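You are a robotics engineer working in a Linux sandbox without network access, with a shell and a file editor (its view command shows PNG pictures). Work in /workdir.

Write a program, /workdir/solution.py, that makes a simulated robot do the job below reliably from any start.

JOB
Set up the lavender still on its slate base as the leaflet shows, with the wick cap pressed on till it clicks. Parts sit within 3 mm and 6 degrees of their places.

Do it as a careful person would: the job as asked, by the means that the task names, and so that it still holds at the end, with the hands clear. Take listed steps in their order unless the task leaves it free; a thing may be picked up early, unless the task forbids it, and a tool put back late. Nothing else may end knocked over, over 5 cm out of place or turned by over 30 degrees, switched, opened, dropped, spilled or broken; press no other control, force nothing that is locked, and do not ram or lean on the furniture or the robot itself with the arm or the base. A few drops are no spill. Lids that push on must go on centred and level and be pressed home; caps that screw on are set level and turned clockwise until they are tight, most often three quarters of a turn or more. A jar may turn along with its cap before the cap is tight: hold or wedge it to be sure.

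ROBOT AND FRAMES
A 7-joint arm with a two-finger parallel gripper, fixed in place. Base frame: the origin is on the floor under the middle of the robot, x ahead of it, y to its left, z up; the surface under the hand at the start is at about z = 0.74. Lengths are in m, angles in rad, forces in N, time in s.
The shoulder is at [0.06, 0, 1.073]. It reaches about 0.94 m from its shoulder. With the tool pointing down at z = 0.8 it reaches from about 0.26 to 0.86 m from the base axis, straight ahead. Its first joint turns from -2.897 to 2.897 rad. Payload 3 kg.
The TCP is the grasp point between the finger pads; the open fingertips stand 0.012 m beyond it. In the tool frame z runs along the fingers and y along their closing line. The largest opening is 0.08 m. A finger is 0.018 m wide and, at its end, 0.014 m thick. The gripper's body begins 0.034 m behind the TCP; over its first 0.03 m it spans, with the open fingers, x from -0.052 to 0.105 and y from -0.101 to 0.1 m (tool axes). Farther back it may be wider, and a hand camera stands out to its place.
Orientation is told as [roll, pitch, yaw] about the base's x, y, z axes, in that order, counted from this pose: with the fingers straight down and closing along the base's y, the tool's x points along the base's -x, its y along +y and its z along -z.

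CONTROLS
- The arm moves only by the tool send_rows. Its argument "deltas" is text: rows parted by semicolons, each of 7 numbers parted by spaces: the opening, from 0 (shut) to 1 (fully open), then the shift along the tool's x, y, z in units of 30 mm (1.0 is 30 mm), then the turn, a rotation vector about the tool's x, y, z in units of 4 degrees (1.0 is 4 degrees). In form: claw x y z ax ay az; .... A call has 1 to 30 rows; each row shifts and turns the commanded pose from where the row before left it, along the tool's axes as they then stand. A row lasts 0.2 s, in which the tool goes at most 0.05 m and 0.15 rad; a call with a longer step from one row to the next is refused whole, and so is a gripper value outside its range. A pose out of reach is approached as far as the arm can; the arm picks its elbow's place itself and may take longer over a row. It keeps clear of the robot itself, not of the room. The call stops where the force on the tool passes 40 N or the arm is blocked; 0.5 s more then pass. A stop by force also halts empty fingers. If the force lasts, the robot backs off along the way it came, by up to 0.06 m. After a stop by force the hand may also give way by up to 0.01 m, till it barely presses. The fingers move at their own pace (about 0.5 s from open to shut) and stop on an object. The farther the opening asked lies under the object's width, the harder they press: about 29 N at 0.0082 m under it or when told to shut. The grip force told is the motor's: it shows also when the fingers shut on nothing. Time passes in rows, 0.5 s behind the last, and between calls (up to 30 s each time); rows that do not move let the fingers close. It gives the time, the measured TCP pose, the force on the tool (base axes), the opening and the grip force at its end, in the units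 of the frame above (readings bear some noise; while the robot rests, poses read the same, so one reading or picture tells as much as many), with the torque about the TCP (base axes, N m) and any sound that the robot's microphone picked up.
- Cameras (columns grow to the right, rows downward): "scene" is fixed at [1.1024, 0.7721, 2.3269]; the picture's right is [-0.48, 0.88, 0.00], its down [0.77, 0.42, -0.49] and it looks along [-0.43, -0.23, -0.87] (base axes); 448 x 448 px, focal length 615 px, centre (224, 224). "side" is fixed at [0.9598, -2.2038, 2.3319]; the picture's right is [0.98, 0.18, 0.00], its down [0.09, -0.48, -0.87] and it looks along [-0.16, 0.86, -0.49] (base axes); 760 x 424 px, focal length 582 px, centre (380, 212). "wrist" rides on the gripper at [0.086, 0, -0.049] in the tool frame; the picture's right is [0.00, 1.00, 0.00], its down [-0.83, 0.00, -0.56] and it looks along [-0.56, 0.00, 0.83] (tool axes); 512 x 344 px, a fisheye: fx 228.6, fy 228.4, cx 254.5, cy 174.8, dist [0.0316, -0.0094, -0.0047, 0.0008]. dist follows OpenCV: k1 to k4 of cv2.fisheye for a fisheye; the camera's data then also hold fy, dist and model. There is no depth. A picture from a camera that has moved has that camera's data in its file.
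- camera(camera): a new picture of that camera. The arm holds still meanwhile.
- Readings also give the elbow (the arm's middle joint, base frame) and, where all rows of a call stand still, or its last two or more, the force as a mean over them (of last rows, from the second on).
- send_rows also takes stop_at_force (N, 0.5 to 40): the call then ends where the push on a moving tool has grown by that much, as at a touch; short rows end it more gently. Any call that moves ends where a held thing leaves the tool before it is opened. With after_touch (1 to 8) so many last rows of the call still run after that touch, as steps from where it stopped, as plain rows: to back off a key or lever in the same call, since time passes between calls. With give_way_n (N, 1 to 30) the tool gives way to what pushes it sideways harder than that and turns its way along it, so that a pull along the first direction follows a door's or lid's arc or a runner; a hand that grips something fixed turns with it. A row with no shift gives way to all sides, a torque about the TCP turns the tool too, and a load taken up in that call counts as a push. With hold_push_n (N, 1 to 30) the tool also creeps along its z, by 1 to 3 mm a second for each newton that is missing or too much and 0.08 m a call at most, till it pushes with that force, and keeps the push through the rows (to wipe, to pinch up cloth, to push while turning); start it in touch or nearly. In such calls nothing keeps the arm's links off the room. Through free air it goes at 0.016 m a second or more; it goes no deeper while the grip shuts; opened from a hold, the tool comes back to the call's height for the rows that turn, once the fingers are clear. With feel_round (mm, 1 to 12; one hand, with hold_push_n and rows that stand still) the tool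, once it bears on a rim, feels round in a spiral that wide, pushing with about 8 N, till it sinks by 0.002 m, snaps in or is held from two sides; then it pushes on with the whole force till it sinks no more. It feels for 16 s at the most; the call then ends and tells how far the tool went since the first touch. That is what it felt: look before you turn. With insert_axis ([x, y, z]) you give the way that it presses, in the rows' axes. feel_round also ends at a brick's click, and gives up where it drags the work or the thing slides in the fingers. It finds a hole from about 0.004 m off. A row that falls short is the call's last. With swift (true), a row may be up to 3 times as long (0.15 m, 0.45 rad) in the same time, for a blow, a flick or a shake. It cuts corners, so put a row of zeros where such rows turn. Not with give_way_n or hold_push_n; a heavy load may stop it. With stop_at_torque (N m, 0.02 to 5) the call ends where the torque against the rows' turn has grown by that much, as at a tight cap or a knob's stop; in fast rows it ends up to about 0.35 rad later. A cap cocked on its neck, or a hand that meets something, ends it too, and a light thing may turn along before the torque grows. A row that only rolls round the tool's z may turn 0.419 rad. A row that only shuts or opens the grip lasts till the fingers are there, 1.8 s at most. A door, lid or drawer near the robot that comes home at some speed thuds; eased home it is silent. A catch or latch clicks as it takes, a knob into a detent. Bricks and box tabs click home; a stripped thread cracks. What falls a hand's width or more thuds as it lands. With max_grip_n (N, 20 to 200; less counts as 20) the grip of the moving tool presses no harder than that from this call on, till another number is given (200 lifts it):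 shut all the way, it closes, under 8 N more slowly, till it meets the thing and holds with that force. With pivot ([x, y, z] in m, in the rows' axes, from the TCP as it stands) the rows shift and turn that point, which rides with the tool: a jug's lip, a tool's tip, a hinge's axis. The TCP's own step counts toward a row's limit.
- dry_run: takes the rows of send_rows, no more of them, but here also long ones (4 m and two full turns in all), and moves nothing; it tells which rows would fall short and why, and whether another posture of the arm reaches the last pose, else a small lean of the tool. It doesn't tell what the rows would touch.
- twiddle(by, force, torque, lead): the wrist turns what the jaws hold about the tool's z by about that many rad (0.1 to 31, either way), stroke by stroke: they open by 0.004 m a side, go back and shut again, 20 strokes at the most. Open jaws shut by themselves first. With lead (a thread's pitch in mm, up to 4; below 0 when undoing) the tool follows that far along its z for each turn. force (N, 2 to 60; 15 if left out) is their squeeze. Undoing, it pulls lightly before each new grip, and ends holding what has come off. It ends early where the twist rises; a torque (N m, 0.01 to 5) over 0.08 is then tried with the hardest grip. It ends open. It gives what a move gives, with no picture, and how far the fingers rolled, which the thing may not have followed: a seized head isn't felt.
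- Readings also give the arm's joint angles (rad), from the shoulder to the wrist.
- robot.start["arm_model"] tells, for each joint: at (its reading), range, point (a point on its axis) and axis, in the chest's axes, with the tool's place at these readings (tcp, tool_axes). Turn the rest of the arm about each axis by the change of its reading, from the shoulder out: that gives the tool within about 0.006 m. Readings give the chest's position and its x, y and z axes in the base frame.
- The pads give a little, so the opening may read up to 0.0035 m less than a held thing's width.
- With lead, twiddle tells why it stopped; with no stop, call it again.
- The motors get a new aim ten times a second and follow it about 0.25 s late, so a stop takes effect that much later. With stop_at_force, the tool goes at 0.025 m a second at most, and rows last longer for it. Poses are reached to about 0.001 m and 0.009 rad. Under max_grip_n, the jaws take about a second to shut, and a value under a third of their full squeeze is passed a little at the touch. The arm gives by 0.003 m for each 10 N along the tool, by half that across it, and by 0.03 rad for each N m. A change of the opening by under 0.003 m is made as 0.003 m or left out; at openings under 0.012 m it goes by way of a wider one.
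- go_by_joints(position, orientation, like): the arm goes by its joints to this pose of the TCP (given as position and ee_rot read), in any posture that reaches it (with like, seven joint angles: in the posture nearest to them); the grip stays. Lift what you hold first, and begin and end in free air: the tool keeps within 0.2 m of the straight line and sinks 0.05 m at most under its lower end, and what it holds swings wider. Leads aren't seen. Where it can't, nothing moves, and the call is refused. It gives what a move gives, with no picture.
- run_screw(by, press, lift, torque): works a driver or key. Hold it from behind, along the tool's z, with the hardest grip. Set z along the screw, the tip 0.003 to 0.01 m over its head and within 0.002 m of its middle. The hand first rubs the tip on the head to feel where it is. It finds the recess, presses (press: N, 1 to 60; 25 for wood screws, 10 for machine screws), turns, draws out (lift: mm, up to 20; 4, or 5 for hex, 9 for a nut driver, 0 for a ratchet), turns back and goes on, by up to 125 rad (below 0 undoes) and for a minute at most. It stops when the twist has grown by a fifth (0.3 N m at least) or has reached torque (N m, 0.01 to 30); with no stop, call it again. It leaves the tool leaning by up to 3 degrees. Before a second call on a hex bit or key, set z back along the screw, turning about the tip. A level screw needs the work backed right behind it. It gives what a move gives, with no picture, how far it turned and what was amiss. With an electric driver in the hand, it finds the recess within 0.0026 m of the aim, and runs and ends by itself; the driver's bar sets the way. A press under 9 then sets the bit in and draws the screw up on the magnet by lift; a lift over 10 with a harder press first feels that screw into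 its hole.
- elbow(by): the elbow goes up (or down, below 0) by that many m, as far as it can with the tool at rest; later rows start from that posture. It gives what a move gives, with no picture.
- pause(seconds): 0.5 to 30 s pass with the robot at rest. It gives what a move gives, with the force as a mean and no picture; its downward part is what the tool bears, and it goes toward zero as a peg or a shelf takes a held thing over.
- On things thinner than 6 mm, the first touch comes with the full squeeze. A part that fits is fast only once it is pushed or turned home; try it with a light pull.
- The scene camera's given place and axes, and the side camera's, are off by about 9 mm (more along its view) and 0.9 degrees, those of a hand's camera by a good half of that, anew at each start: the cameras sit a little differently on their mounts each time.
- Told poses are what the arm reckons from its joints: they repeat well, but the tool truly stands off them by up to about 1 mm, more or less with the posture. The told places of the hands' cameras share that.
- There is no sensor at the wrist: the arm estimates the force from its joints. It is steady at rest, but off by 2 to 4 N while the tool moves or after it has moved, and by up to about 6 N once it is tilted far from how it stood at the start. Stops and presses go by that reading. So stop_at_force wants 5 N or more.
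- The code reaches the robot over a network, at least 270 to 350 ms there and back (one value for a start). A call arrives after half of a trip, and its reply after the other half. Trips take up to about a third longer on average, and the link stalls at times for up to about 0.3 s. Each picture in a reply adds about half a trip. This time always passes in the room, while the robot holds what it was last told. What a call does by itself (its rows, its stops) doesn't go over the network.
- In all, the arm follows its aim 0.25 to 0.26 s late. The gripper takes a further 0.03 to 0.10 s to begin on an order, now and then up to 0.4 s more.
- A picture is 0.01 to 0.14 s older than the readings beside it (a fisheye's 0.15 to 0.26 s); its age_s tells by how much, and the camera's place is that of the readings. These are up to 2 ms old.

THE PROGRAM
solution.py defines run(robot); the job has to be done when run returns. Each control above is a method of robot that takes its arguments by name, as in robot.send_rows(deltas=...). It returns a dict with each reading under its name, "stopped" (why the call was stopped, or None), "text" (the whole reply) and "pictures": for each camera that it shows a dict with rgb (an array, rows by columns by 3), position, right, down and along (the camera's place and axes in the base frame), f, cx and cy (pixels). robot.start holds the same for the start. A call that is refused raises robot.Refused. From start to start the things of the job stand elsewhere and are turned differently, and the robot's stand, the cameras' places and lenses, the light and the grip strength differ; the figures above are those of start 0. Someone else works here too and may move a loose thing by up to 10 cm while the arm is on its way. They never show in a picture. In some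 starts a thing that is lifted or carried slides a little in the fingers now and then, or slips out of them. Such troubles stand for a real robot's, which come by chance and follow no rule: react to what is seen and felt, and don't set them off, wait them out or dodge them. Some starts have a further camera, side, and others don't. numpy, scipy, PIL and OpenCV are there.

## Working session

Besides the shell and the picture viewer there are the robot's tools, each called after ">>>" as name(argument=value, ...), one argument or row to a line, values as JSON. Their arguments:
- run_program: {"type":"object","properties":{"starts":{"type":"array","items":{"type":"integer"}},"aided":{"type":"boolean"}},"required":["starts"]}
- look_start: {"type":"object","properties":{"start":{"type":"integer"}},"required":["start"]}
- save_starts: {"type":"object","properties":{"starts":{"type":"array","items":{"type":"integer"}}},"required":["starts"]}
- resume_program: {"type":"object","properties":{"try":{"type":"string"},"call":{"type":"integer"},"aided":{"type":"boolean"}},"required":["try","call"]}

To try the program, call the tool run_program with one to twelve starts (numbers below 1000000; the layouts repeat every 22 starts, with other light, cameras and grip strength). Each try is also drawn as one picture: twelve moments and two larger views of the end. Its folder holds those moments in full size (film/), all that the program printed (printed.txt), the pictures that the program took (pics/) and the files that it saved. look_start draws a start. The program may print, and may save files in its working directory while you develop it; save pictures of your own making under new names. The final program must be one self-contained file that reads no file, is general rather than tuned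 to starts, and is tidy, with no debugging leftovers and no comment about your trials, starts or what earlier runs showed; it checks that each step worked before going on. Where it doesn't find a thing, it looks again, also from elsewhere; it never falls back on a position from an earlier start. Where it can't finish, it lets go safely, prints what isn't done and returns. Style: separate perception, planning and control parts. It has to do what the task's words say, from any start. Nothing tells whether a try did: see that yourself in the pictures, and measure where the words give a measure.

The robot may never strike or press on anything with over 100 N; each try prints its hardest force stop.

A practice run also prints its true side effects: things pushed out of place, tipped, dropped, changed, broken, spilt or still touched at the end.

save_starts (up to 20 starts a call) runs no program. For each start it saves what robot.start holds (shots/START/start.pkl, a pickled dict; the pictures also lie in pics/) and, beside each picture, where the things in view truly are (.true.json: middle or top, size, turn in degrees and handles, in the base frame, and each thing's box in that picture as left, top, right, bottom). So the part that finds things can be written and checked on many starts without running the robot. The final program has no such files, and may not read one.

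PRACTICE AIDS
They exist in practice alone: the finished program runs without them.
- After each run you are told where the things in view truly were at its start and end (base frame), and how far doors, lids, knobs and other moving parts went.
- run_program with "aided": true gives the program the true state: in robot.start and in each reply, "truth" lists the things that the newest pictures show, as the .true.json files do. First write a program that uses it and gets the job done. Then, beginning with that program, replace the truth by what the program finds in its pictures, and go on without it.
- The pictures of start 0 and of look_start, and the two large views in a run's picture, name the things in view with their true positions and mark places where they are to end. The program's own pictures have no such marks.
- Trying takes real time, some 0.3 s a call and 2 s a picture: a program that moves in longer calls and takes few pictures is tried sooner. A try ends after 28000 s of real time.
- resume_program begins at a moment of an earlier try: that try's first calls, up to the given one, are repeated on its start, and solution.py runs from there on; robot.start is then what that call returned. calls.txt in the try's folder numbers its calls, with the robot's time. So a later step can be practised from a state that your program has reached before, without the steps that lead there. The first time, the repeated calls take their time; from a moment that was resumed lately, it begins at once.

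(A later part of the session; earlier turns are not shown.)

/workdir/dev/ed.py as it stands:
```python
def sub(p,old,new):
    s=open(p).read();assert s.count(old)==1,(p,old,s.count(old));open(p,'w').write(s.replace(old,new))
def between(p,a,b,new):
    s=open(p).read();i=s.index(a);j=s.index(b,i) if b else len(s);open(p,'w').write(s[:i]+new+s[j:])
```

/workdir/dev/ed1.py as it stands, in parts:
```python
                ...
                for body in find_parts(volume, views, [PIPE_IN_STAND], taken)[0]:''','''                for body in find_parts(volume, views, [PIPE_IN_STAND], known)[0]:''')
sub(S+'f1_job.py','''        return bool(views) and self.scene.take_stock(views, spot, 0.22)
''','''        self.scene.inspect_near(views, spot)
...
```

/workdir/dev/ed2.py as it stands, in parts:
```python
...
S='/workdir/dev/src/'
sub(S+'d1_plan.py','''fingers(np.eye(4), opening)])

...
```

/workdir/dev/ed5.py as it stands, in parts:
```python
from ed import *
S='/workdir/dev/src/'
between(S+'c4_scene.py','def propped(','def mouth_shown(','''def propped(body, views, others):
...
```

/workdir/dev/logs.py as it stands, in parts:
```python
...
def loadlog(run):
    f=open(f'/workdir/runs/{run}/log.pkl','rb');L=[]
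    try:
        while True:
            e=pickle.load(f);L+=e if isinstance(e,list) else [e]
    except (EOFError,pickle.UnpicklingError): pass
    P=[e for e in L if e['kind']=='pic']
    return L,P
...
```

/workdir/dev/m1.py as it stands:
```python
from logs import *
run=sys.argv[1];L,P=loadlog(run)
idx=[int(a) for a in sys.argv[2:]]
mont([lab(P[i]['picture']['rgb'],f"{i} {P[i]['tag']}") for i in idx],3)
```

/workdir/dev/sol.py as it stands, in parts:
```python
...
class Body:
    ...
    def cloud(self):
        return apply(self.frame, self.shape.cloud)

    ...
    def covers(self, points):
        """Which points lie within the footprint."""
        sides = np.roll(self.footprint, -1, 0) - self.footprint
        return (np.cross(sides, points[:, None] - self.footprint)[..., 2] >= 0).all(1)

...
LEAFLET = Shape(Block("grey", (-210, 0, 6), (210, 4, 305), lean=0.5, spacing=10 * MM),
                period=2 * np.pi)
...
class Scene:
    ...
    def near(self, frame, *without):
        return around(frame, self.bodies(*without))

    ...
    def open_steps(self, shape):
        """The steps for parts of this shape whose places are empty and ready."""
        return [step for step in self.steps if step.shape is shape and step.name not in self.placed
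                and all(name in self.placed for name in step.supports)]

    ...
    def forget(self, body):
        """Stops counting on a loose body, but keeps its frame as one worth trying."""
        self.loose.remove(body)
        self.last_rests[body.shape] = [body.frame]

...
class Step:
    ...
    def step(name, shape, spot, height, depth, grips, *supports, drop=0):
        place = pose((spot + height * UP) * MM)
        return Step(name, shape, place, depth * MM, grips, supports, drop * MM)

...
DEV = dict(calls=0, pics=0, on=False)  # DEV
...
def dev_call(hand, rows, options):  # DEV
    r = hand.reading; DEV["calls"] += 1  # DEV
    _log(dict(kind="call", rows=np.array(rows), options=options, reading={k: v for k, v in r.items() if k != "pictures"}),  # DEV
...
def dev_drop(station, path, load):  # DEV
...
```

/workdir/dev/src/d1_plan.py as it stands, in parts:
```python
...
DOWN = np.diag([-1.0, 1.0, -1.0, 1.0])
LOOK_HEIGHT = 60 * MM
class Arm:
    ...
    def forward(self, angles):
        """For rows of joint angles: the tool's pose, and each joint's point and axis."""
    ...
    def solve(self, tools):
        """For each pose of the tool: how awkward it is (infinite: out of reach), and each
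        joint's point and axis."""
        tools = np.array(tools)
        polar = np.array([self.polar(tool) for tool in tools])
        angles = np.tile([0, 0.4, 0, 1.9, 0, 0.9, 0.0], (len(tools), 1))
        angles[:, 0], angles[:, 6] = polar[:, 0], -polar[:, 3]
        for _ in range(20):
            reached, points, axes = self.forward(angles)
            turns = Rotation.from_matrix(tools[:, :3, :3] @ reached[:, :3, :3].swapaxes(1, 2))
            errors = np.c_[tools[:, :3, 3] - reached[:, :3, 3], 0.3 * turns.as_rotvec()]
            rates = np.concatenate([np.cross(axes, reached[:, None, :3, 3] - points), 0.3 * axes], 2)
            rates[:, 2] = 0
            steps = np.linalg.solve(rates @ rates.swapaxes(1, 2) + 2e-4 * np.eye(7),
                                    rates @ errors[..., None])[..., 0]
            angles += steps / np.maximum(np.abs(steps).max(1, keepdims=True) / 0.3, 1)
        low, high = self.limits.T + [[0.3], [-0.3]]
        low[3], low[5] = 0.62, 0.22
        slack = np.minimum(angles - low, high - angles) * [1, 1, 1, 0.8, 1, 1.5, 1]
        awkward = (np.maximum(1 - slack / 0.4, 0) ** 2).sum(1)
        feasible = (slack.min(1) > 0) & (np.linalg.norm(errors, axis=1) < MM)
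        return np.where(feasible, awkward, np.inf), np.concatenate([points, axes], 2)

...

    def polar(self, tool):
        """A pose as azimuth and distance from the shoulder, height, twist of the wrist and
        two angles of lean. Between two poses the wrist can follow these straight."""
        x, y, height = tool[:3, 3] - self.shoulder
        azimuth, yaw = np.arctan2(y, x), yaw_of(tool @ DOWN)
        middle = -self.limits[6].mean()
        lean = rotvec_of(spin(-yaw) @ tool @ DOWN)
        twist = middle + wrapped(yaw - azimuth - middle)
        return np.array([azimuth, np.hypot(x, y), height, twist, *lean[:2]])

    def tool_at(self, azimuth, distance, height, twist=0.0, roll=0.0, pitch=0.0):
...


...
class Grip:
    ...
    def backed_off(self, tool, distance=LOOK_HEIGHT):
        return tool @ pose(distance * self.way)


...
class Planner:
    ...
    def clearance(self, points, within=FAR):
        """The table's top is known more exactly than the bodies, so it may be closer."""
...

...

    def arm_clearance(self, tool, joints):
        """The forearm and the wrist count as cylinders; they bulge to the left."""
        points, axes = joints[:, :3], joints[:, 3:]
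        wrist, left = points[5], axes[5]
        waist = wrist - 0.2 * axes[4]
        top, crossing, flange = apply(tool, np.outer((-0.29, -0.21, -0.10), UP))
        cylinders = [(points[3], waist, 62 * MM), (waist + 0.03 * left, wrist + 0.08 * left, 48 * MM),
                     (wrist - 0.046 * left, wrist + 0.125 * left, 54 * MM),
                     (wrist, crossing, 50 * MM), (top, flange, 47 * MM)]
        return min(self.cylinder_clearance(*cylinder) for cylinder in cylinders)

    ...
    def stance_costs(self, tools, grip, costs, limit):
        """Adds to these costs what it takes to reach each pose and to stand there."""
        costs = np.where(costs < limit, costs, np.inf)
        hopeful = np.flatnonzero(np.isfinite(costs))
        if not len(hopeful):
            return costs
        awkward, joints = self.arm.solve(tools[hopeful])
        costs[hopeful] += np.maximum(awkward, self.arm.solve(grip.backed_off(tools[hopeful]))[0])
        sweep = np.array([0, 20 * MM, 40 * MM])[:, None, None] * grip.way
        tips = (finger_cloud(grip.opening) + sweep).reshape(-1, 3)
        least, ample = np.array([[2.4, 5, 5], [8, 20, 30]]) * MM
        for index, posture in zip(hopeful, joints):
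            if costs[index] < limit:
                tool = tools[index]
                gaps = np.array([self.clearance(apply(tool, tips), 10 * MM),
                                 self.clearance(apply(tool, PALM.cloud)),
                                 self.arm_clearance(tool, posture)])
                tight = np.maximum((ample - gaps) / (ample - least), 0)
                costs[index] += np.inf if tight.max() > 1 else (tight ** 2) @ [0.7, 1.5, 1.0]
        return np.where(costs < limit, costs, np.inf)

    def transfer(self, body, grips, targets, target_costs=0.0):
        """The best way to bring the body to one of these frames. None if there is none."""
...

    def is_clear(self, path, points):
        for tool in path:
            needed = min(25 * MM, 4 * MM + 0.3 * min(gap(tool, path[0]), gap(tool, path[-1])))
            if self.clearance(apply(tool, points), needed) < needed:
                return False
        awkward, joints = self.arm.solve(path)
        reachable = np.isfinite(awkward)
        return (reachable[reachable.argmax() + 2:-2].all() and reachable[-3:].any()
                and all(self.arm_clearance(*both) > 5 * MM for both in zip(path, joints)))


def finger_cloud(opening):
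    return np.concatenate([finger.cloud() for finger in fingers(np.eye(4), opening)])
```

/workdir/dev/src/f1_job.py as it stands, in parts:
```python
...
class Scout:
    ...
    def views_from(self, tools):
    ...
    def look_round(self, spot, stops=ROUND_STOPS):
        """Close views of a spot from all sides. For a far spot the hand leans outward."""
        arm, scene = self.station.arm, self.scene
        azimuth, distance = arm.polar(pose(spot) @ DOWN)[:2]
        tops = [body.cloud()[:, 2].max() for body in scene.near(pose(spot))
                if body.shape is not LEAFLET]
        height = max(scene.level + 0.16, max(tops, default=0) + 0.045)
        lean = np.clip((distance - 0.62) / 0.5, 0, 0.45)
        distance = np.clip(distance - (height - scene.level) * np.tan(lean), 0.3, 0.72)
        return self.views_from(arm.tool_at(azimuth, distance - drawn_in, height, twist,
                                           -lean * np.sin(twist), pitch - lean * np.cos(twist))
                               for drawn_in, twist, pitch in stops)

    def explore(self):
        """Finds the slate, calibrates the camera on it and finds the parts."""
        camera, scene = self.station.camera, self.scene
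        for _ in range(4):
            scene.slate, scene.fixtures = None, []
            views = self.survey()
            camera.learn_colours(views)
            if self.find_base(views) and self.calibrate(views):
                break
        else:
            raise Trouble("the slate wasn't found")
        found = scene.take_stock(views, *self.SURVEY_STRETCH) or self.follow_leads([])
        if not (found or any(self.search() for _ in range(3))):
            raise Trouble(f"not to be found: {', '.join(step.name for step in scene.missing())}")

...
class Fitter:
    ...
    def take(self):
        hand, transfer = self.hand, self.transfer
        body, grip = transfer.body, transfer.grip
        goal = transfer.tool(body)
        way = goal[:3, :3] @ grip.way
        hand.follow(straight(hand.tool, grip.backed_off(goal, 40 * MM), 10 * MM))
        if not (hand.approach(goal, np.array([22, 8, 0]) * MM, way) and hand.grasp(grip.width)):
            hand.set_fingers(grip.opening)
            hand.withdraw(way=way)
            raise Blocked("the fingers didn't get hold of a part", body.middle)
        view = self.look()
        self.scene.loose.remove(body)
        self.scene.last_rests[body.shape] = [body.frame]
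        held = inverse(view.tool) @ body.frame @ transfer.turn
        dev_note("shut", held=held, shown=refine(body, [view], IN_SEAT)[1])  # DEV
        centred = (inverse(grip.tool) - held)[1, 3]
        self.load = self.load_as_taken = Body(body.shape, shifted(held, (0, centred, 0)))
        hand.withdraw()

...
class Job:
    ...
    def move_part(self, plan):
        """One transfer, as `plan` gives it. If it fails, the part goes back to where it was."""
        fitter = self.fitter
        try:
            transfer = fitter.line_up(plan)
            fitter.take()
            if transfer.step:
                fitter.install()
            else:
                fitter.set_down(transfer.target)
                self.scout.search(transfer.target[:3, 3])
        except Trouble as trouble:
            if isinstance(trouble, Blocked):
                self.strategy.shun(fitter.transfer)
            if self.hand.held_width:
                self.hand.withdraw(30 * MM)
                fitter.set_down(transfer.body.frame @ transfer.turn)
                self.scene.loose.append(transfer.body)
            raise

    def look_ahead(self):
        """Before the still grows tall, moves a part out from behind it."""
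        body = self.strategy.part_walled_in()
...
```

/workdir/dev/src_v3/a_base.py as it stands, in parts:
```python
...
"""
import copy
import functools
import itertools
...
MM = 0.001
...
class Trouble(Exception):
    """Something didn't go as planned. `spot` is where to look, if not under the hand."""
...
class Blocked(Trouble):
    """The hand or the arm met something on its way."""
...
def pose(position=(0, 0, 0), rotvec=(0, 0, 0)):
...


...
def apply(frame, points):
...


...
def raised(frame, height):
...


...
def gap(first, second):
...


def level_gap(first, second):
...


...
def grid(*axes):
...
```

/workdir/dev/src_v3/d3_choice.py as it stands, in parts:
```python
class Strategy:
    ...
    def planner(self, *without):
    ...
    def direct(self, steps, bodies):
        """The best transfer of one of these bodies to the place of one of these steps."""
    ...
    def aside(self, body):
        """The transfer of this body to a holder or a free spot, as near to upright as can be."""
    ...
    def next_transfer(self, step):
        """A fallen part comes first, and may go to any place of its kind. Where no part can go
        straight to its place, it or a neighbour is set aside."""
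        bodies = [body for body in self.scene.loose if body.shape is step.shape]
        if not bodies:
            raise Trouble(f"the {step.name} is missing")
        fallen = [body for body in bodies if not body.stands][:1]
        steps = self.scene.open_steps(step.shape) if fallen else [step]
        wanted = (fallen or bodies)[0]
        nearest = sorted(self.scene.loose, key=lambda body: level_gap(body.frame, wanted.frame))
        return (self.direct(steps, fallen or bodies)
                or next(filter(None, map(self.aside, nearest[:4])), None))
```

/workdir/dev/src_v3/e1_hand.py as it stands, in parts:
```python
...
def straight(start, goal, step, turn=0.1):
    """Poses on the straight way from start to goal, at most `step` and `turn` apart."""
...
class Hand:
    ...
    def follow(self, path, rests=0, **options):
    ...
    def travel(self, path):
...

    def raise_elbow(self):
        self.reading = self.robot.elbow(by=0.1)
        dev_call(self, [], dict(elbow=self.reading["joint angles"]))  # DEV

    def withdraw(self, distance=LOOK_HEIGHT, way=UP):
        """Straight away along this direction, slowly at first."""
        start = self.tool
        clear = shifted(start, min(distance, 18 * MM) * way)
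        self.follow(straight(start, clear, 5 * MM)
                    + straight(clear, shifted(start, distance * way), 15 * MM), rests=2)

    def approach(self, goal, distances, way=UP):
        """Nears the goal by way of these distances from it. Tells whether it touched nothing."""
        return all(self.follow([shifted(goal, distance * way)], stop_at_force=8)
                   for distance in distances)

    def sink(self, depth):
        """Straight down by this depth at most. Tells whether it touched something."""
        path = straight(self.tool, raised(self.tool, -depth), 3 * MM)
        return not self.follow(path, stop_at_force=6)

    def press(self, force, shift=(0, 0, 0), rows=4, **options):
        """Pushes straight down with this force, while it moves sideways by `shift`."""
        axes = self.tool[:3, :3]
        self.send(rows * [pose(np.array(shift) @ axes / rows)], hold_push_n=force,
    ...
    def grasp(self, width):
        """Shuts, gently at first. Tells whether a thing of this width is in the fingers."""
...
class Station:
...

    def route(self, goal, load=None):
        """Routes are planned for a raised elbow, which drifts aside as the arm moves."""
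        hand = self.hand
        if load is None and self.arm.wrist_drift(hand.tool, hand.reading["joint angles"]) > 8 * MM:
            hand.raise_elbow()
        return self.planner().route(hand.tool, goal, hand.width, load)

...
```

```bash
cd /workdir/dev; sed -n 801,814p ../runs/014_start2/log.txt | cut -c1-260; tail -3 ../runs/014_start2/log.txt | cut -c1-200; n=$(sed -n 801,830p ../runs/014_start2/log.txt | grep -o "pic [0-9]* views" | head -1 | cut -d' ' -f2); python m1.py 014_start2 $((n-1)) $n $((n+1))
```

```text
   c582 t1360.9 n3  p[0.1666, 0.4418, 0.8461] F[-1.6, 0.8, 1.8] w0.0283 g0.1 
   c583 t1362.4 n1 {'stop_at_force': 8} p[0.1671, 0.4426, 0.8272] F[-0.4, 0.8, 2.2] w0.0283 g0.0 
   c584 t1363.7 n1 {'stop_at_force': 8} p[0.1664, 0.4428, 0.8141] F[-1.0, 0.1, 2.3] w0.0283 g0.0 
   c585 t1364.8 n1 {'stop_at_force': 8} p[0.1671, 0.4424, 0.805] F[-1.0, 0.0, 1.9] w0.0283 g0.0 
   c586 t1366.8 n4  p[0.1671, 0.4422, 0.8052] F[0.0, 0.3, 2.4] w0.0133 g28.4 mean force: [-0.66, 0.21, 2.18]
   pic 150 take 444MB
shut [leg 5] held=[0.1, 0.7, 54.4]/[-0.4, -179.8, -0.1] shown=0.723
   c588 t1369.3 n9  p[0.1674, 0.4419, 0.8656] F[-0.9, -0.1, 0.3] w0.0 g20.4 stopped in row 8: the held thing left the tool; the commanded pose is now the measured one
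trouble [leg 5] what=a part slipped out of the fingers tool=[167.4, 441.9, 865.6]/[-18.5, 178.8, 0.2]
before placed 7 missing ['leg 5', 'leg 6'] 
   c589 t1371.7 n8  p[0.1672, 0.4416, 0.9054] F[-1.4, 0.7, 0.4] w0.0 g20.6 mean force: [-1.28, 0.65, 0.31] | heard: thud
   c590 t1373.0 n1  p[0.1672, 0.4415, 0.9053] F[-1.4, 0.7, 0.4] w0.08 g0.0 mean force: [-1.39, 0.7, 0.41]
   c591 t1375.6 n9  p[0.167, 0.4422, 0.9018] F[-0.1, 0.4, 0.8] w0.08 g0.1 mean force: [-0.06, 0.43, 0.87]
   pic 151 views_from 444MB
state placed 7 missing [] LEG[0.267, 0.678, 0.749]t90 LEG[0.217, 0.672, 0.749]t90
round at call 1611
   c1612 t4162.5 n12  p[0.2159, 0.6469, 1.0067] F[-1.3, 0.4, 0.5] w0.08 g0.1 mean force: [-1.39, 0.23, 0.54]
```

View /workdir/view/m.png

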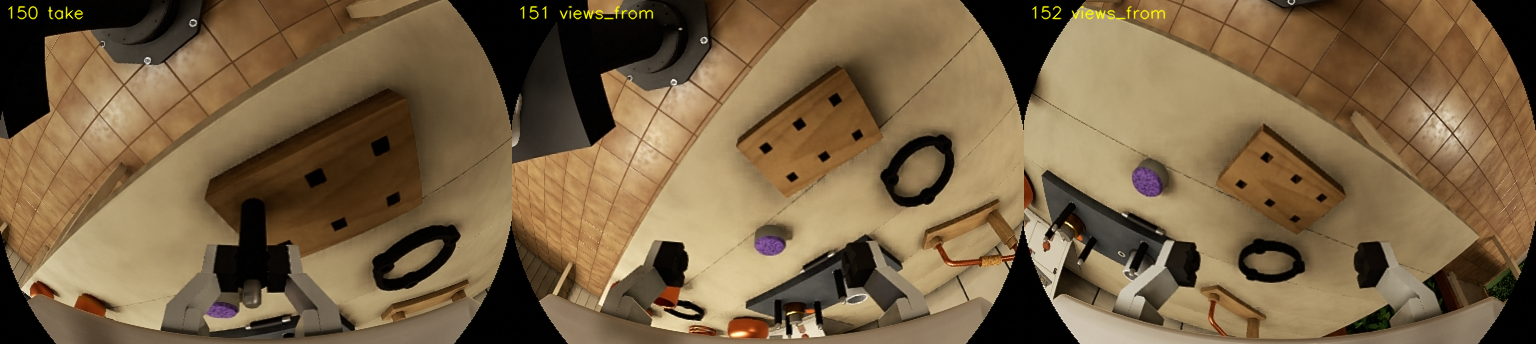

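```bash
cd /workdir/dev; python - <<'E'
from logs import *
L,P=loadlog('014_start2');S=set()
for p in P[151:]:
    for t in p['truth'] or []:
        if 'leg' in t['name']: S.add((tuple(np.round(t['centre'],2)),t['tilt']))
print([(list(map(float,a)),b) for a,b in sorted(S)])
E
```

```text
[([-0.01, 0.13, 0.15], 90), ([0.4, 0.51, 0.75], 90), ([0.41, 0.54, 0.78], 0), ([0.52, 0.44, 0.78], 0), ([0.54, 0.52, 0.78], 0), ([0.6, 0.46, 0.78], 0)]
```

```bash
cd /workdir/dev; cat > ed6.py <<'E'
from ed import *
S='/workdir/dev/src/'
sub(S+'d1_plan.py','''        """For each pose of the tool: how awkward it is (infinite: out of reach), and each
        joint's point and axis."""''','''        """For each pose of the tool: how awkward it is (infinite: out of reach), and the
        joint angles."""''')
between(S+'d1_plan.py','        return np.where(feasible, awkward, np.inf), np.concatenate','    def polar(','''        return np.where(feasible, awkward, np.inf), angles

''')
sub(S+'d1_plan.py','''    def arm_clearance(self, tool, joints):
        """The forearm and the wrist count as cylinders; they bulge to the left."""
        points, axes = joints[:, :3], joints[:, 3:]
''','''    def arm_clearance(self, angles):
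        """The forearm and the wrist count as cylinders; they bulge to the left."""
        tool, points, axes = (array[0] for array in self.arm.forward(angles[None]))
''')
sub(S+'d1_plan.py','self.arm_clearance(tool, posture)','self.arm_clearance(posture)')
sub(S+'d1_plan.py','''        awkward, joints = self.arm.solve(tools[hopeful])''','''        awkward, postures = self.arm.solve(tools[hopeful])''')
sub(S+'d1_plan.py','zip(hopeful, joints)','zip(hopeful, postures)')
between(S+'d1_plan.py','    def is_clear(','def finger_cloud(','''    def is_clear(self, path, points):
        """More room is needed far from the path's ends than at them."""
        needs = [min(25 * MM, 4 * MM + 0.3 * min(gap(tool, path[0]), gap(tool, path[-1])))
                 for tool in path]
        if any(self.clearance(apply(tool, points), need) < need for tool, need in zip(path, needs)):
            return False
        awkward, postures = self.arm.solve(path)
        reachable = np.isfinite(awkward)
        return (reachable[reachable.argmax() + 2:-2].all() and reachable[-3:].any()
                and all(self.arm_clearance(angles) >= need for angles, need in zip(postures, needs)))

    def is_tight(self, tool):
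        """Whether the arm comes near anything when the hand goes down from this pose."""
        return self.arm_clearance(self.arm.solve([raised(tool, -LOOK_HEIGHT)])[1][0]) < self.FAR


''')
between(S+'e1_hand.py','    def raise_elbow(','    def withdraw(','''    def take_posture(self, angles):
        """Goes to these joint angles in small steps, while the tool stays where it is."""
        first, here = np.array(self.reading["joint angles"]), self.reading
        count = int(np.abs(angles - first).max() / 0.4) + 1
        with contextlib.suppress(self.robot.Refused):
            for like in np.linspace(first, angles, count + 1)[1:]:
                self.reading = self.robot.go_by_joints(
                    position=here["position"], orientation=here["ee_rot"], like=like.tolist())
                dev_call(self, [], dict(posture=self.reading["joint angles"]))  # DEV

''')
sub(S+'a_base.py','import copy\n','import contextlib\nimport copy\n')
between(S+'e1_hand.py','    def route(self, goal',None,'''    def raise_elbow(self):
        """Routes are planned for a raised elbow, but it drifts aside as the arm moves."""
        awkward, (planned,) = self.arm.solve([self.hand.tool])
        wrists = self.arm.forward(np.array([planned, self.hand.reading["joint angles"]]))[1][:, 5]
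        if np.isfinite(awkward[0]) and np.linalg.norm(wrists[0] - wrists[1]) > 8 * MM:
            self.hand.take_posture(planned)

    def route(self, goal, load=None):
        if load is None:
            self.raise_elbow()
        return self.planner().route(self.hand.tool, goal, self.hand.width, load)

    def go(self, goal, load=None):
        path = self.route(goal, load)
        if path is None:
            raise Blocked("there is no clear route")
        dev_drop(self, path, load)  # DEV
        far = [index for index, tool in enumerate(path) if gap(tool, goal) > 60 * MM]
        if far and self.planner().is_tight(goal):
            self.hand.travel(path[:far[-1] + 1])
            self.raise_elbow()
            path = path[far[-1] + 1:]
        self.hand.travel(path)
''')
between(S+'f1_job.py','        """Close views of a spot from all sides.','    def explore(','''        """Close views of a spot from all sides. Where the arm needs it, the hand stays
        higher, leans outward or stands off the spot."""
        arm, scene, tools = self.station.arm, self.scene, []
        azimuth, distance = arm.polar(pose(spot) @ DOWN)[:2]
        tops = [body.cloud()[:, 2].max() for body in scene.near(pose(spot))
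                if body.shape is not LEAFLET]
        height = max(0.16, max(tops, default=0) + 0.045 - scene.level)
        ways = grid([0, 0.04, 0.08, 0.12], [0, 0.15, 0.3, 0.45], [0, -0.05, 0.05, 0.1]).reshape(-1, 3)
        for drawn_in, twist, pitch in stops:
            options = [arm.tool_at(azimuth, distance - drawn_in - off - (height + rise) * np.tan(lean),
                                   scene.level + height + rise, twist,
                                   -lean * np.sin(twist), pitch - lean * np.cos(twist))
                       for rise, lean, off in ways]
            tools.append(options[np.argmin(0.4 * arm.solve(options)[0] + np.abs(ways) @ [10, 2, 10])])
        return self.views_from(tools)

''')
sub(S+'f1_job.py','''        hand.follow(straight(hand.tool, grip.backed_off(goal, 40 * MM), 10 * MM))
        if not (hand.approach(goal, np.array([22, 8, 0]) * MM, way) and hand.grasp(grip.width)):
''','''        if not (hand.approach(goal, np.array([40, 22, 8, 0]) * MM, way) and hand.grasp(grip.width)):
''')
sub(S+'f1_job.py','''        self.scene.loose.remove(body)
        self.scene.last_rests[body.shape] = [body.frame]
''','''        self.scene.forget(body)
''')
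sub(S+'f1_job.py','''                self.scene.loose.append(transfer.body)
            raise
''','''                self.scene.loose.append(transfer.body)
            if fitter.transfer and fitter.transfer.body in self.scene.loose and not fitter.transfer.body.stands:
                self.scene.forget(fitter.transfer.body)
            raise
''')
between(S+'d3_choice.py','        """A fallen part comes first',None,'''        """Other loose parts are first cleared off the slate, from the top down. A stray part
        comes before the others of its kind, and may go to any of their places. Where no part
        can go straight to its place, it or a neighbour is set aside."""
        scene = self.scene
        on_slate = [body for body in scene.loose if scene.slate.covers(body.middle[None])[0]]
        top = max(on_slate, key=lambda body: body.middle[2], default=None)
        if top and top.shape is not step.shape and (transfer := self.aside(top)):
            return transfer
        bodies = [body for body in scene.loose if body.shape is step.shape]
        if not bodies:
            raise Trouble(f"the {step.name} is missing")
        strays = [body for body in bodies if body in on_slate or not body.stands][:1]
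        wanted = (strays or bodies)[0]
        nearest = sorted(scene.loose, key=lambda body: level_gap(body.frame, wanted.frame))
        return (self.direct(scene.open_steps(step.shape) if strays else [step], strays or bodies)
                or next(filter(None, map(self.aside, nearest[:4])), None))
''')
E
python ed6.py; sh build.sh; ls /tmp/sc_*; python h6.py $(ls /tmp/sc_*.pkl | sed 's/.*sc_//; s/.pkl//' | head -10) > /tmp/a.txt & python h6.py $(ls /tmp/sc_*.pkl | sed 's/.*sc_//; s/.pkl//' | tail -n +11) > /tmp/b.txt; wait; cat /tmp/a.txt /tmp/b.txt | cut -c1-260
```

```text
/tmp/sc_008_start1.pkl
/tmp/sc_010_start12.pkl
/tmp/sc_010_start3.pkl
/tmp/sc_010_start4.pkl
/tmp/sc_010_start5.pkl
/tmp/sc_012_start0.pkl
/tmp/sc_012_start10.pkl
/tmp/sc_012_start11.pkl
/tmp/sc_012_start3.pkl
/tmp/sc_012_start5.pkl
/tmp/sc_012_start6.pkl
/tmp/sc_013_start13.pkl
/tmp/sc_013_start14.pkl
/tmp/sc_013_start15.pkl
/tmp/sc_013_start16.pkl
/tmp/sc_013_start17.pkl
/tmp/sc_013_start18.pkl
/tmp/sc_013_start19.pkl
/tmp/sc_013_start2.pkl
/tmp/sc_013_start7.pkl
/tmp/sc_013_start8.pkl
/tmp/sc_013_start9.pkl
008_start1 ['wick cap c4.3 l16 ', 'column c2.0 l8 ', 'cartridge c2.0 l8 ', 'head c2.7 l16 ', 'pipe c4.7 l32 ']
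010_start12 ['beaker c1.2 l8 ', 'column c1.7 l8 ', 'cartridge c1.7 l8 ', 'pipe c4.4 l11 ']
010_start3 ['column c1.2 l8 ', 'pipe c1.7 l7 ']
010_start4 ['wick cap c1.8 l8 ', 'cartridge c1.6 l8 ', 'pipe c8.8 l39 ']
010_start5 ['beaker c4.1 l24 ', 'drop ring c3.0 l8 ', 'boiler c1.8 l8 ', 'pipe c8.2 l34 ']
012_start0 ['burner c2.8 l8 ', 'pipe c4.5 l22 ']
012_start10 ['burner c2.6 l16 ', 'wick cap c2.5 l8 ', 'leg 1 c2.5 l16 ', 'leg 2 c3.8 l24 ', 'boiler c1.5 l8 ', 'column c1.9 l8 ', 'cartridge c2.7 l16 ', 'head c2.1 l16 ', 'pipe c4.6 l22 ']
012_start11 ['beaker c1.3 l8 ', 'wick cap c1.9 l8 ', 'leg 4 c2.4 l16 ', 'leg 6 c2.9 l16 ', 'coil c1.3 l8 ', 'pipe c9.1 l37 ']
012_start3 ['column c1.2 l8 ', 'pipe c1.7 l7 ']
012_start5 ['beaker c4.0 l24 ', 'drop ring c3.0 l8 ', 'boiler c1.8 l8 ', 'pipe c8.2 l34 ']
012_start6 ['wick cap c3.5 l16 ', 'cartridge c1.6 l8 ', 'pipe c9.8 l40 ']
013_start13 ['burner c1.5 l8 ', 'wick cap c1.9 l8 ']
013_start14 ['burner c2.6 l8 ', 'wick cap c6.5 l40 ', 'cartridge c1.9 l8 ', 'pipe c3.6 l17 ']
013_start15 ['burner c3.8 l16 ', 'beaker c1.2 l8 ', 'wick cap c2.7 l8 ', 'leg 1 c2.3 l16 ', 'leg 2 c3.7 l24 ', 'boiler c1.3 l8 ', 'column c1.5 l8 ', 'cartridge c2.2 l8 ', 'head c2.3 l16 ']
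013_start16 ['burner c1.8 l8 ', 'beaker c1.2 l8 ', 'wick cap c2.4 l8 ', 'leg 4 c1.8 l8 ', 'leg 6 c3.1 l16 ', 'coil c1.3 l8 ', 'pipe c3.4 l15 ']
013_start17 ['beaker c1.5 l8 ', 'leg 6 c2.8 l16 ', 'cartridge c1.5 l8 ', 'head c2.3 l16 ', 'pipe c8.2 l32 ']
013_start18 ['burner c1.8 l8 ', 'beaker c1.2 l8 ', 'wick cap c3.0 l16 ', 'leg 1 c1.3 l8 ', 'leg 2 c2.6 l16 ', 'column c2.0 l8 ', 'cartridge c1.6 l8 ', 'head c1.3 l8 ']
013_start19 ['burner c1.4 l8 ', 'beaker c2.6 l16 ', 'leg 4 c4.2 l24 ', 'leg 6 c6.1 l32 ', 'coil c2.2 l16 ', 'cartridge c1.9 l8 ', 'pipe c5.5 l22 ']
013_start2 ['burner c3.0 l8 ', 'pipe c4.8 l7 ']
013_start7 ['burner c1.6 l8 ', 'beaker c2.1 l8 ', 'wick cap c1.9 l8 ', 'cartridge c3.5 l8 ']
013_start8 ['burner c1.7 l8 ', 'beaker c1.8 l8 ', 'wick cap c1.5 l8 ', 'column c2.9 l16 ', 'cartridge c2.0 l8 ', 'head c1.5 l8 ', 'pipe c2.9 l11 ']
013_start9 ['wick cap c2.3 l8 ', 'drop ring c3.8 l16 ', 'cartridge ASIDE']
```

```bash
cd /workdir; ls; ls dev dev/src; wc -l dev/src/*; cat dev/build.sh; cat dev/x3.py; ls runs | tail -20
```

```text
dev
pics
runs
shots
solution.py
start0
view
dev:
build.sh
cal0.py
cal1.py
e1.py
e2.py
e3.py
e4.py
ed.py
ed1.py
ed2.py
ed3.py
ed4.py
ed5.py
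ed6.py
f1.py
f10.py
f11.py
f2.py
f3.py
f4.py
f5.py
f6.py
f7.py
f8.py
f9.py
g1.py
g2.py
geo.py
h1.py
h2.py
h3.py
h4.py
h5.py
h6.py
i1.py
i2.py
i3.py
i4.py
i5.py
i6.py
i7.py
i8.py
i9.py
j1.py
j2.py
j3.py
j4.py
k1.py
k2.py
k3.py
k4.py
k5.py
k6.py
k7.py
k8.py
k9.py
leaf.py
lg.sh
logs.py
m1.py
m2.py
m3.py
m4.py
mont.py
mot.py
mounts007.pkl
n1.py
n2.py
n3.py
n4.py
n5.py
n6.py
n6b.py
n7.py
n8.py
n9.py
p2.py
prof.py
slides.py
sol.py
src
src_v1
src_v2
src_v3
t1.py
tools.py
x0.npy
x1.py
x2.py
x3.py
x4.py

dev/src:
a_base.py
b1_shapes.py
b2_parts.py
c1_see.py
c2_cal.py
c3_find.py
c4_scene.py
d1_plan.py
d2_parts.py
d3_choice.py
e1_hand.py
f1_job.py
g_dev.py
   125 dev/src/a_base.py
   280 dev/src/b1_shapes.py
    84 dev/src/b2_parts.py
   152 dev/src/c1_see.py
    24 dev/src/c2_cal.py
   252 dev/src/c3_find.py
   334 dev/src/c4_scene.py
   256 dev/src/d1_plan.py
   120 dev/src/d2_parts.py
    77 dev/src/d3_choice.py
   178 dev/src/e1_hand.py
   430 dev/src/f1_job.py
    43 dev/src/g_dev.py
  2355 total
cd /workdir; cat $(ls dev/src/*.py | LC_ALL=C sort) > dev/sol.py

_run = run
def run(robot):
    table = {0.4012: "BUCKET", 0.4198: "LEG RING", -0.0169: "BURNER LEG COLUMN PIPE", 0.3938: "BEAKER LEG BOILER HEAD",
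             0.4546: "CAP RING COIL CARTRIDGE PIPE", -0.0694: "BURNER BEAKER BUCKET HEAD",
             0.2984: "LEG BOILER COLUMN CARTRIDGE PIPE", 0.1888: "CAP LEG BUCKET COIL"}
    key = min(table, key=lambda x: abs(x - robot.start["position"][0]))
    DEV["rng"] = np.random.default_rng(int(abs(key) * 1e4))
    DEV["drops"] = table[key].split()
    print("drops", DEV["drops"])
    _run(robot)
013_start13
013_start14
013_start15
013_start16
013_start17
013_start18
013_start19
013_start2
013_start7
013_start8
013_start9
014_start13
014_start14
014_start15
014_start2
014_start6
014_start7
014_start8
014_start9
015_start0
```

```bash
cd /workdir/dev/src; cat a_base.py b1_shapes.py
```

```text
"""Sets up the lavender still on its slate base, step by step as the leaflet shows.

The parts of this file: geometry, models of the things, perception (hand camera only),
planning, control, and the job itself. Poses are 4 x 4 matrices; lengths are in m
unless a table says mm.
"""
import contextlib
import copy
import functools
import itertools
from collections import Counter
from dataclasses import dataclass, replace

import cv2
import numpy as np
from scipy import ndimage
from scipy.optimize import least_squares
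from scipy.spatial import ConvexHull, Delaunay, cKDTree
from scipy.spatial.transform import Rotation

MM = 0.001
UP = np.array([0.0, 0.0, 1.0])
TABLE_LEVEL = 0.74


class Trouble(Exception):
    """Something didn't go as planned. `spot` is where to look, if not under the hand."""

    def __init__(self, what, spot=None):
        super().__init__(what)
        self.spot = spot


class Blocked(Trouble):
    """The hand or the arm met something on its way."""


# ======================================================================================
# Geometry
# ======================================================================================

def pose(position=(0, 0, 0), rotvec=(0, 0, 0)):
    result = np.eye(4)
    result[:3, :3] = Rotation.from_rotvec(rotvec).as_matrix()
    result[:3, 3] = position
    return result


def upright(position, yaw=0.0):
    return pose(position, (0, 0, yaw))


def spin(angle):
    return pose(rotvec=(0, 0, angle))


def tip(angle):
    return pose(rotvec=(0, angle, 0))


def inverse(frame):
    result = np.eye(4)
    result[:3, :3] = frame[:3, :3].T
    result[:3, 3] = -frame[:3, 3] @ frame[:3, :3]
    return result


def apply(frame, points):
    return np.asarray(points) @ frame[:3, :3].T + frame[:3, 3]


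def shifted(frame, shift):
    result = frame.copy()
    result[:3, 3] += shift
    return result


def raised(frame, height):
    return shifted(frame, height * UP)


def turned(frame, rotvec, centre):
    """The frame after a turn (base axes) about this point."""
    return pose(centre, rotvec) @ shifted(frame, -np.asarray(centre))


def rotvec_of(frame):
    return Rotation.from_matrix(frame[:3, :3]).as_rotvec()


def yaw_of(frame):
    return np.arctan2(frame[1, 0] - frame[0, 1], frame[0, 0] + frame[1, 1])


def tilt_of(frame):
    return np.arccos(np.clip(frame[2, 2], -1, 1))


def gap(first, second):
    return np.linalg.norm(first[:3, 3] - second[:3, 3])


def level_gap(first, second):
    return np.linalg.norm(first[:2, 3] - second[:2, 3])


def angle_between(first, second):
    return np.linalg.norm(rotvec_of(inverse(first) @ second))


def wrapped(angle, period=2 * np.pi):
    return (angle + period / 2) % period - period / 2


def unit(vectors):
    return vectors / np.maximum(np.linalg.norm(vectors, axis=-1, keepdims=True), 1e-12)


def heading(angle):
    return np.stack([np.cos(angle), np.sin(angle), np.zeros_like(angle)], -1)


def grid(*axes):
    return np.stack(np.meshgrid(*axes, indexing="ij"), -1)


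# ======================================================================================
# Models of the things (tables in mm, from the middle of each thing's foot)
# ======================================================================================

SPACING = 2.5 * MM


def steps_between(first, last, spacing=SPACING):
    first, last = np.asarray(first, float), np.asarray(last, float)
    return np.linspace(first, last, int(np.linalg.norm(last - first) / spacing) + 2)


class Lathe:
    """A solid of revolution about an upright axis, from its (radius, height) corners."""

    CELL = 0.25 * MM

    def __init__(self, colour, corners, at=(0, 0)):
        self.colour = colour
        self.origin = np.array([*at, 0]) * MM
        self.corners = corners = np.array(corners, float) * MM
        count = max(24, int(2 * np.pi * corners[:, 0].max() / SPACING))
        outward = heading(np.linspace(0, 2 * np.pi, count + 1))
        sides = unit(np.roll(corners, -1, 0) - corners)
        faces = sides[:, ::-1] * [1, -1]
        sharp = np.sum(sides * np.roll(sides, 1, 0), 1) < np.cos(0.6)
        blended = unit(faces + np.roll(faces, 1, 0))

        def swept(section):
            return section[:, None, :1] * outward + section[:, None, 1:] * UP

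        self.patches, self.creases = [], []
        for this, following in enumerate(np.roll(range(len(corners)), -1)):
            if corners[this, 0] + corners[following, 0] == 0:
                continue
            section = steps_between(corners[this], corners[following])
            ends = [faces[this] if sharp[k] else blended[k] for k in (this, following)]
            normals = unit(np.linspace(*ends, len(section)))
            self.patches.append((self.origin + swept(section), swept(normals)))
            if sharp[this] and corners[this, 0] > 0:
                circle = self.origin + swept(section[:1])[0, 1:]
                self.creases.append((circle, np.cross(UP, outward[1:])))
        self.low = corners.min(0) - 2 * MM
        filled = np.zeros(((corners.max(0) + 2 * MM - self.low) / self.CELL).astype(int), np.uint8)
        polygon = np.where(corners[:, :1] == 0, corners - [2 * MM, 0], corners)
        cv2.fillPoly(filled, [np.rint((polygon - self.low)[:, ::-1] / self.CELL).astype(int)], 1)
        self.core = ndimage.distance_transform_edt(filled) * self.CELL > 0.7 * MM

    def holds(self, points):
        local = points - self.origin
        section = np.stack([np.hypot(local[:, 0], local[:, 1]), local[:, 2]], 1)
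        index = np.rint((section - self.low) / self.CELL).astype(int)
        return self.core[tuple(np.clip(index, 0, np.array(self.core.shape) - 1).T)]


class Tube:
    """A round bar along a path."""

    def __init__(self, colour, path, radius):
        self.colour, self.radius = colour, radius * MM
        path = np.array(path, float) * MM
        reach = np.r_[0, np.cumsum(np.linalg.norm(np.diff(path, axis=0), axis=1))]

        def resampled(spacing):
            marks = steps_between(0, reach[-1], spacing)
            return np.stack([np.interp(marks, reach, axis) for axis in path.T], 1)

        spine = resampled(SPACING)
        along = unit(np.gradient(spine, axis=0))
        least_used = np.eye(3)[np.abs(along).max(0).argmin()]
        first = unit(np.cross(along, least_used))
        angles = np.linspace(0, 2 * np.pi, 21)[:, None]
        normals = (first[:, None] * np.cos(angles)
                   + np.cross(along, first)[:, None] * np.sin(angles))
        points = spine[:, None] + self.radius * normals
        self.patches = [(points, normals)]
        self.creases = [(points[k, 1:], np.cross(along[k], normals[k, 1:])) for k in (0, -1)]
        self.spine = cKDTree(resampled(MM))
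        self.low = path.min(0) - self.radius - 3 * MM
        empty = np.ones(self.cells(path.max(0) + self.radius + 3 * MM), bool)
        empty[tuple(self.cells(self.spine.data).T)] = False
        self.close = ndimage.distance_transform_edt(empty) < radius + 1.3

    def cells(self, points):
        return ((points - self.low) / MM).astype(int)

    def holds(self, points):
        held = self.close[tuple(np.clip(self.cells(points), 0, np.array(self.close.shape) - 1).T)]
        distance, index = self.spine.query(points[held])
        held[held] = (distance < self.radius - 0.45 * MM) & (index > 0) & (index < self.spine.n - 1)
        return held


class Block:
    """A box between two corners, leaning back about the x axis by `lean`."""

    def __init__(self, colour, low, high, lean=0.0, spacing=2 * SPACING):
        self.colour = colour
        self.low, self.high = np.array(low) * MM, np.array(high) * MM
        self.axes = Rotation.from_euler("x", lean).as_matrix()
        points = grid(*(steps_between(*ends, spacing) for ends in zip(self.low, self.high)))
        points = points @ self.axes
        self.patches, self.creases = [], []
        for axis, direction in enumerate(self.axes):
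            for end, sign in ((0, -1), (-1, 1)):
                face = np.take(points, end, axis)
                self.patches.append((face, np.broadcast_to(sign * direction, face.shape)))
            for first, second in itertools.product((0, -1), repeat=2):
                line = np.moveaxis(points, axis, 0)[:, first, second]
                self.creases.append((line, np.broadcast_to(direction, line.shape)))

    def holds(self, points):
        local = points @ self.axes.T
        return np.all((local > self.low + 0.45 * MM) & (local < self.high - 0.45 * MM), 1)


class Shape:
    """A rigid thing made of solids. It looks the same again after a turn by `period`
    about its upright axis (0: after any turn) and, if `reversible`, upside down."""

    def __init__(self, *solids, period=0.0, reversible=False):
        self.solids, self.period, self.reversible = solids, period, reversible
        points, normals, colours, links = [], [], [], []
        for solid in solids:
            for patch, facing in solid.patches:
                index = len(colours) + np.arange(patch[..., 0].size).reshape(patch.shape[:2])
                links += [np.stack([index[1:].ravel(), index[:-1].ravel()], 1),
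                          np.stack([index[:, 1:].ravel(), index[:, :-1].ravel()], 1)]
                points.append(patch.reshape(-1, 3))
                normals.append(facing.reshape(-1, 3))
                colours += [solid.colour] * index.size
        self.points, self.normals = np.concatenate(points), np.concatenate(normals)
        self.colours, self.links = np.array(colours), np.concatenate(links)
        creases = [crease for solid in solids for crease in solid.creases]
        self.crease_points, self.crease_lines = map(np.concatenate, zip(*creases))
        self.spacing = np.linalg.norm(np.diff(self.points[self.links], axis=1), axis=2).max()
        self.low, self.high = self.points.min(0), self.points.max(0)
        self.middle = (self.low + self.high) / 2 * UP
        self.radius = np.linalg.norm(self.points[:, :2], axis=1).max()
        self.extent = np.linalg.norm(self.points - self.middle, axis=1).max()
        self.sparse = thinned(self.points, max(self.radius / 16, 4 * MM))
        self.cloud = self.points[thinned(self.points, SPACING)]
        self.tree = cKDTree(self.cloud)
        self.hull = self.points[ConvexHull(self.points).vertices]

    def turns(self, step=np.radians(12)):
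        return np.array([spin(angle) for angle in np.arange(0, 6.28, self.period or step)])

    def symmetries(self):
        """The motions after which the thing is the same again."""
        flipped = turned(np.eye(4), (0, np.pi, 0), self.middle) @ self.turns()
        return np.concatenate([self.turns(), flipped][:1 + self.reversible])

    def resting(self, attitude):
        """The thing's frame when it is turned so and touches z = 0, its middle over the origin."""
        x, y, _ = apply(attitude, self.middle)
        return shifted(attitude, (-x, -y, -apply(attitude, self.hull)[:, 2].min()))

    @functools.cache
    def stable_tilts(self, roll=0.0):
        """The tilts at which the thing comes to rest, each with how far from it the thing
        still falls back."""
        tilts = np.radians(np.arange(181))
        hull = apply(spin(roll), self.hull - self.cloud.mean(0))
        heights = np.array([-apply(tip(tilt), hull)[:, 2].min() for tilt in tilts])
        peaks = tilts[heights == ndimage.maximum_filter1d(heights, 7, mode="mirror")]
        dips = tilts[heights == ndimage.minimum_filter1d(heights, 15, mode="mirror")]
        dips = dips[dips < 2] if self.reversible else dips
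        return [(tilt, np.abs(peaks - tilt).min()) for tilt in dips]

    @functools.cache
    def fallen_rests(self):
        """The thing's frames when it lies on z = 0 otherwise than on its foot."""
        rolls = (np.pi / 2, -np.pi / 2) if self.period else (0.0,)
        return [self.resting(tip(tilt) @ spin(roll)) for roll in rolls
                for tilt, _ in self.stable_tilts(roll) if tilt > 1]

    def blocks(self, starts, directions):
        """Which of these rays run through the thing."""
        with np.errstate(divide="ignore", invalid="ignore"):
            planes = (np.array([self.low, self.high])[:, None] - starts) / directions
        enter = np.maximum(planes.min(0).max(1), 0.5 * MM)
        length = np.maximum(np.nan_to_num(planes.max(0).min(1) - enter), 0)
        counts = np.ceil(length / (1.5 * MM)).astype(int)
        ray = np.repeat(np.arange(len(starts)), counts)
        step = np.arange(len(ray)) - np.repeat(np.cumsum(counts) - counts, counts)
        samples = starts[ray] + (enter[ray] + step * 1.5 * MM)[:, None] * directions[ray]
        blocked = np.zeros(len(starts), bool)
        for solid in self.solids:
            blocked[ray[solid.holds(samples)]] = True
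        return blocked

    def edges(self, eye):
        """Points of the creases and contours as seen from `eye`, hidden ones too, each
        with the direction across its edge."""
        facing = np.sum(self.normals * (eye - self.points), 1)
        first, second = self.links[facing[self.links[:, 0]] * facing[self.links[:, 1]] < 0].T
        share = (facing[first] / (facing[first] - facing[second]))[:, None]
        points = self.points[first] * (1 - share) + self.points[second] * share
        across = self.normals[first] * (1 - share) + self.normals[second] * share
        crease_across = np.cross(self.crease_lines, eye - self.crease_points)
        return (np.concatenate([points, self.crease_points]),
                unit(np.concatenate([across, crease_across])))


def thinned(points, cell):
    """Indices that keep one point in each cell of this size."""
    return np.unique(np.floor(points / cell).astype(int), axis=0, return_index=True)[1]


class Body:
    """A shape at a pose."""

    def __init__(self, shape, frame):
        self.shape, self.frame = shape, frame
        self.middle = apply(frame, shape.middle)
        self.stands = tilt_of(frame) < 0.01

    def moved(self, change):
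        """The body after a shift and a turn (base axes) about its middle."""
        return Body(self.shape, shifted(turned(self.frame, change[3:], self.middle), change[:3]))

    def blocks(self, starts, directions):
        back = inverse(self.frame)
        return self.shape.blocks(apply(back, starts), directions @ back[:3, :3].T)

    def cloud(self):
        return apply(self.frame, self.shape.cloud)

    def rolled(self, rotvec):
        """The body after a turn (base axes) about its bulk, resting as low as before."""
        body = Body(self.shape, turned(self.frame, rotvec, self.cloud().mean(0)))
        return Body(self.shape, raised(body.frame, self.footprint[0, 2] - body.footprint[0, 2]))

    def runs_into(self, other):
        """Whether the two bodies would take up the same space."""
        shape = self.shape
        inner = (shape.points - 2.5 * MM * shape.normals)[shape.sparse]
        inner = apply(inverse(other.frame) @ self.frame, inner)
        return np.any([solid.holds(inner) for solid in other.shape.solids], 0).mean() > 0.04

    def footprint(self):
        """The corners of the body's outline as seen from above, at the level of its foot."""
        corners = apply(self.frame, self.shape.hull)
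        corners[:, 2] = corners[:, 2].min()
        return corners[ConvexHull(corners[:, :2]).vertices]

    def covers(self, points):
        """Which points lie within the footprint."""
        sides = np.roll(self.footprint, -1, 0) - self.footprint
        return (np.cross(sides, points[:, None] - self.footprint)[..., 2] >= 0).all(1)

    def probes(self):
        """Points on the lower part of the skin, most on what shows from above, and points
        just off it; each with the skin's colour."""
        shape, up = self.shape, self.frame[2, :3]
        points, normals = shape.points[shape.sparse], shape.normals[shape.sparse]
        exposed = ~shape.blocks(points + MM * normals, np.broadcast_to(up + 1e-6, points.shape))
        exposed &= apply(self.frame, points)[:, 2] < 0.12
        weights = np.cumsum((0.25 + (normals @ up).clip(-0.25)) * exposed)
        chosen = np.searchsorted(weights, np.linspace(0, weights[-1], 82)[1:-1])
        colours = shape.colours[shape.sparse][chosen]
        aside = points[chosen] + 10 * MM * normals[chosen]
        free = shape.tree.query(aside)[0] > 8 * MM
        return ((apply(self.frame, points[chosen]), colours),
                (apply(self.frame, aside[free]), colours[free]))


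def disc(radius, low, high):
    return [(0, low), (radius, low), (radius, high), (0, high)]


def hoop(inner, outer, low, high):
    return [(inner, low), (outer, low), (outer, high), (inner, high)]


def cup(inner, outer, low, floor, high):
    return [(0, low), (outer, low), (outer, high), (inner, high), (inner, floor), (0, floor)]
```

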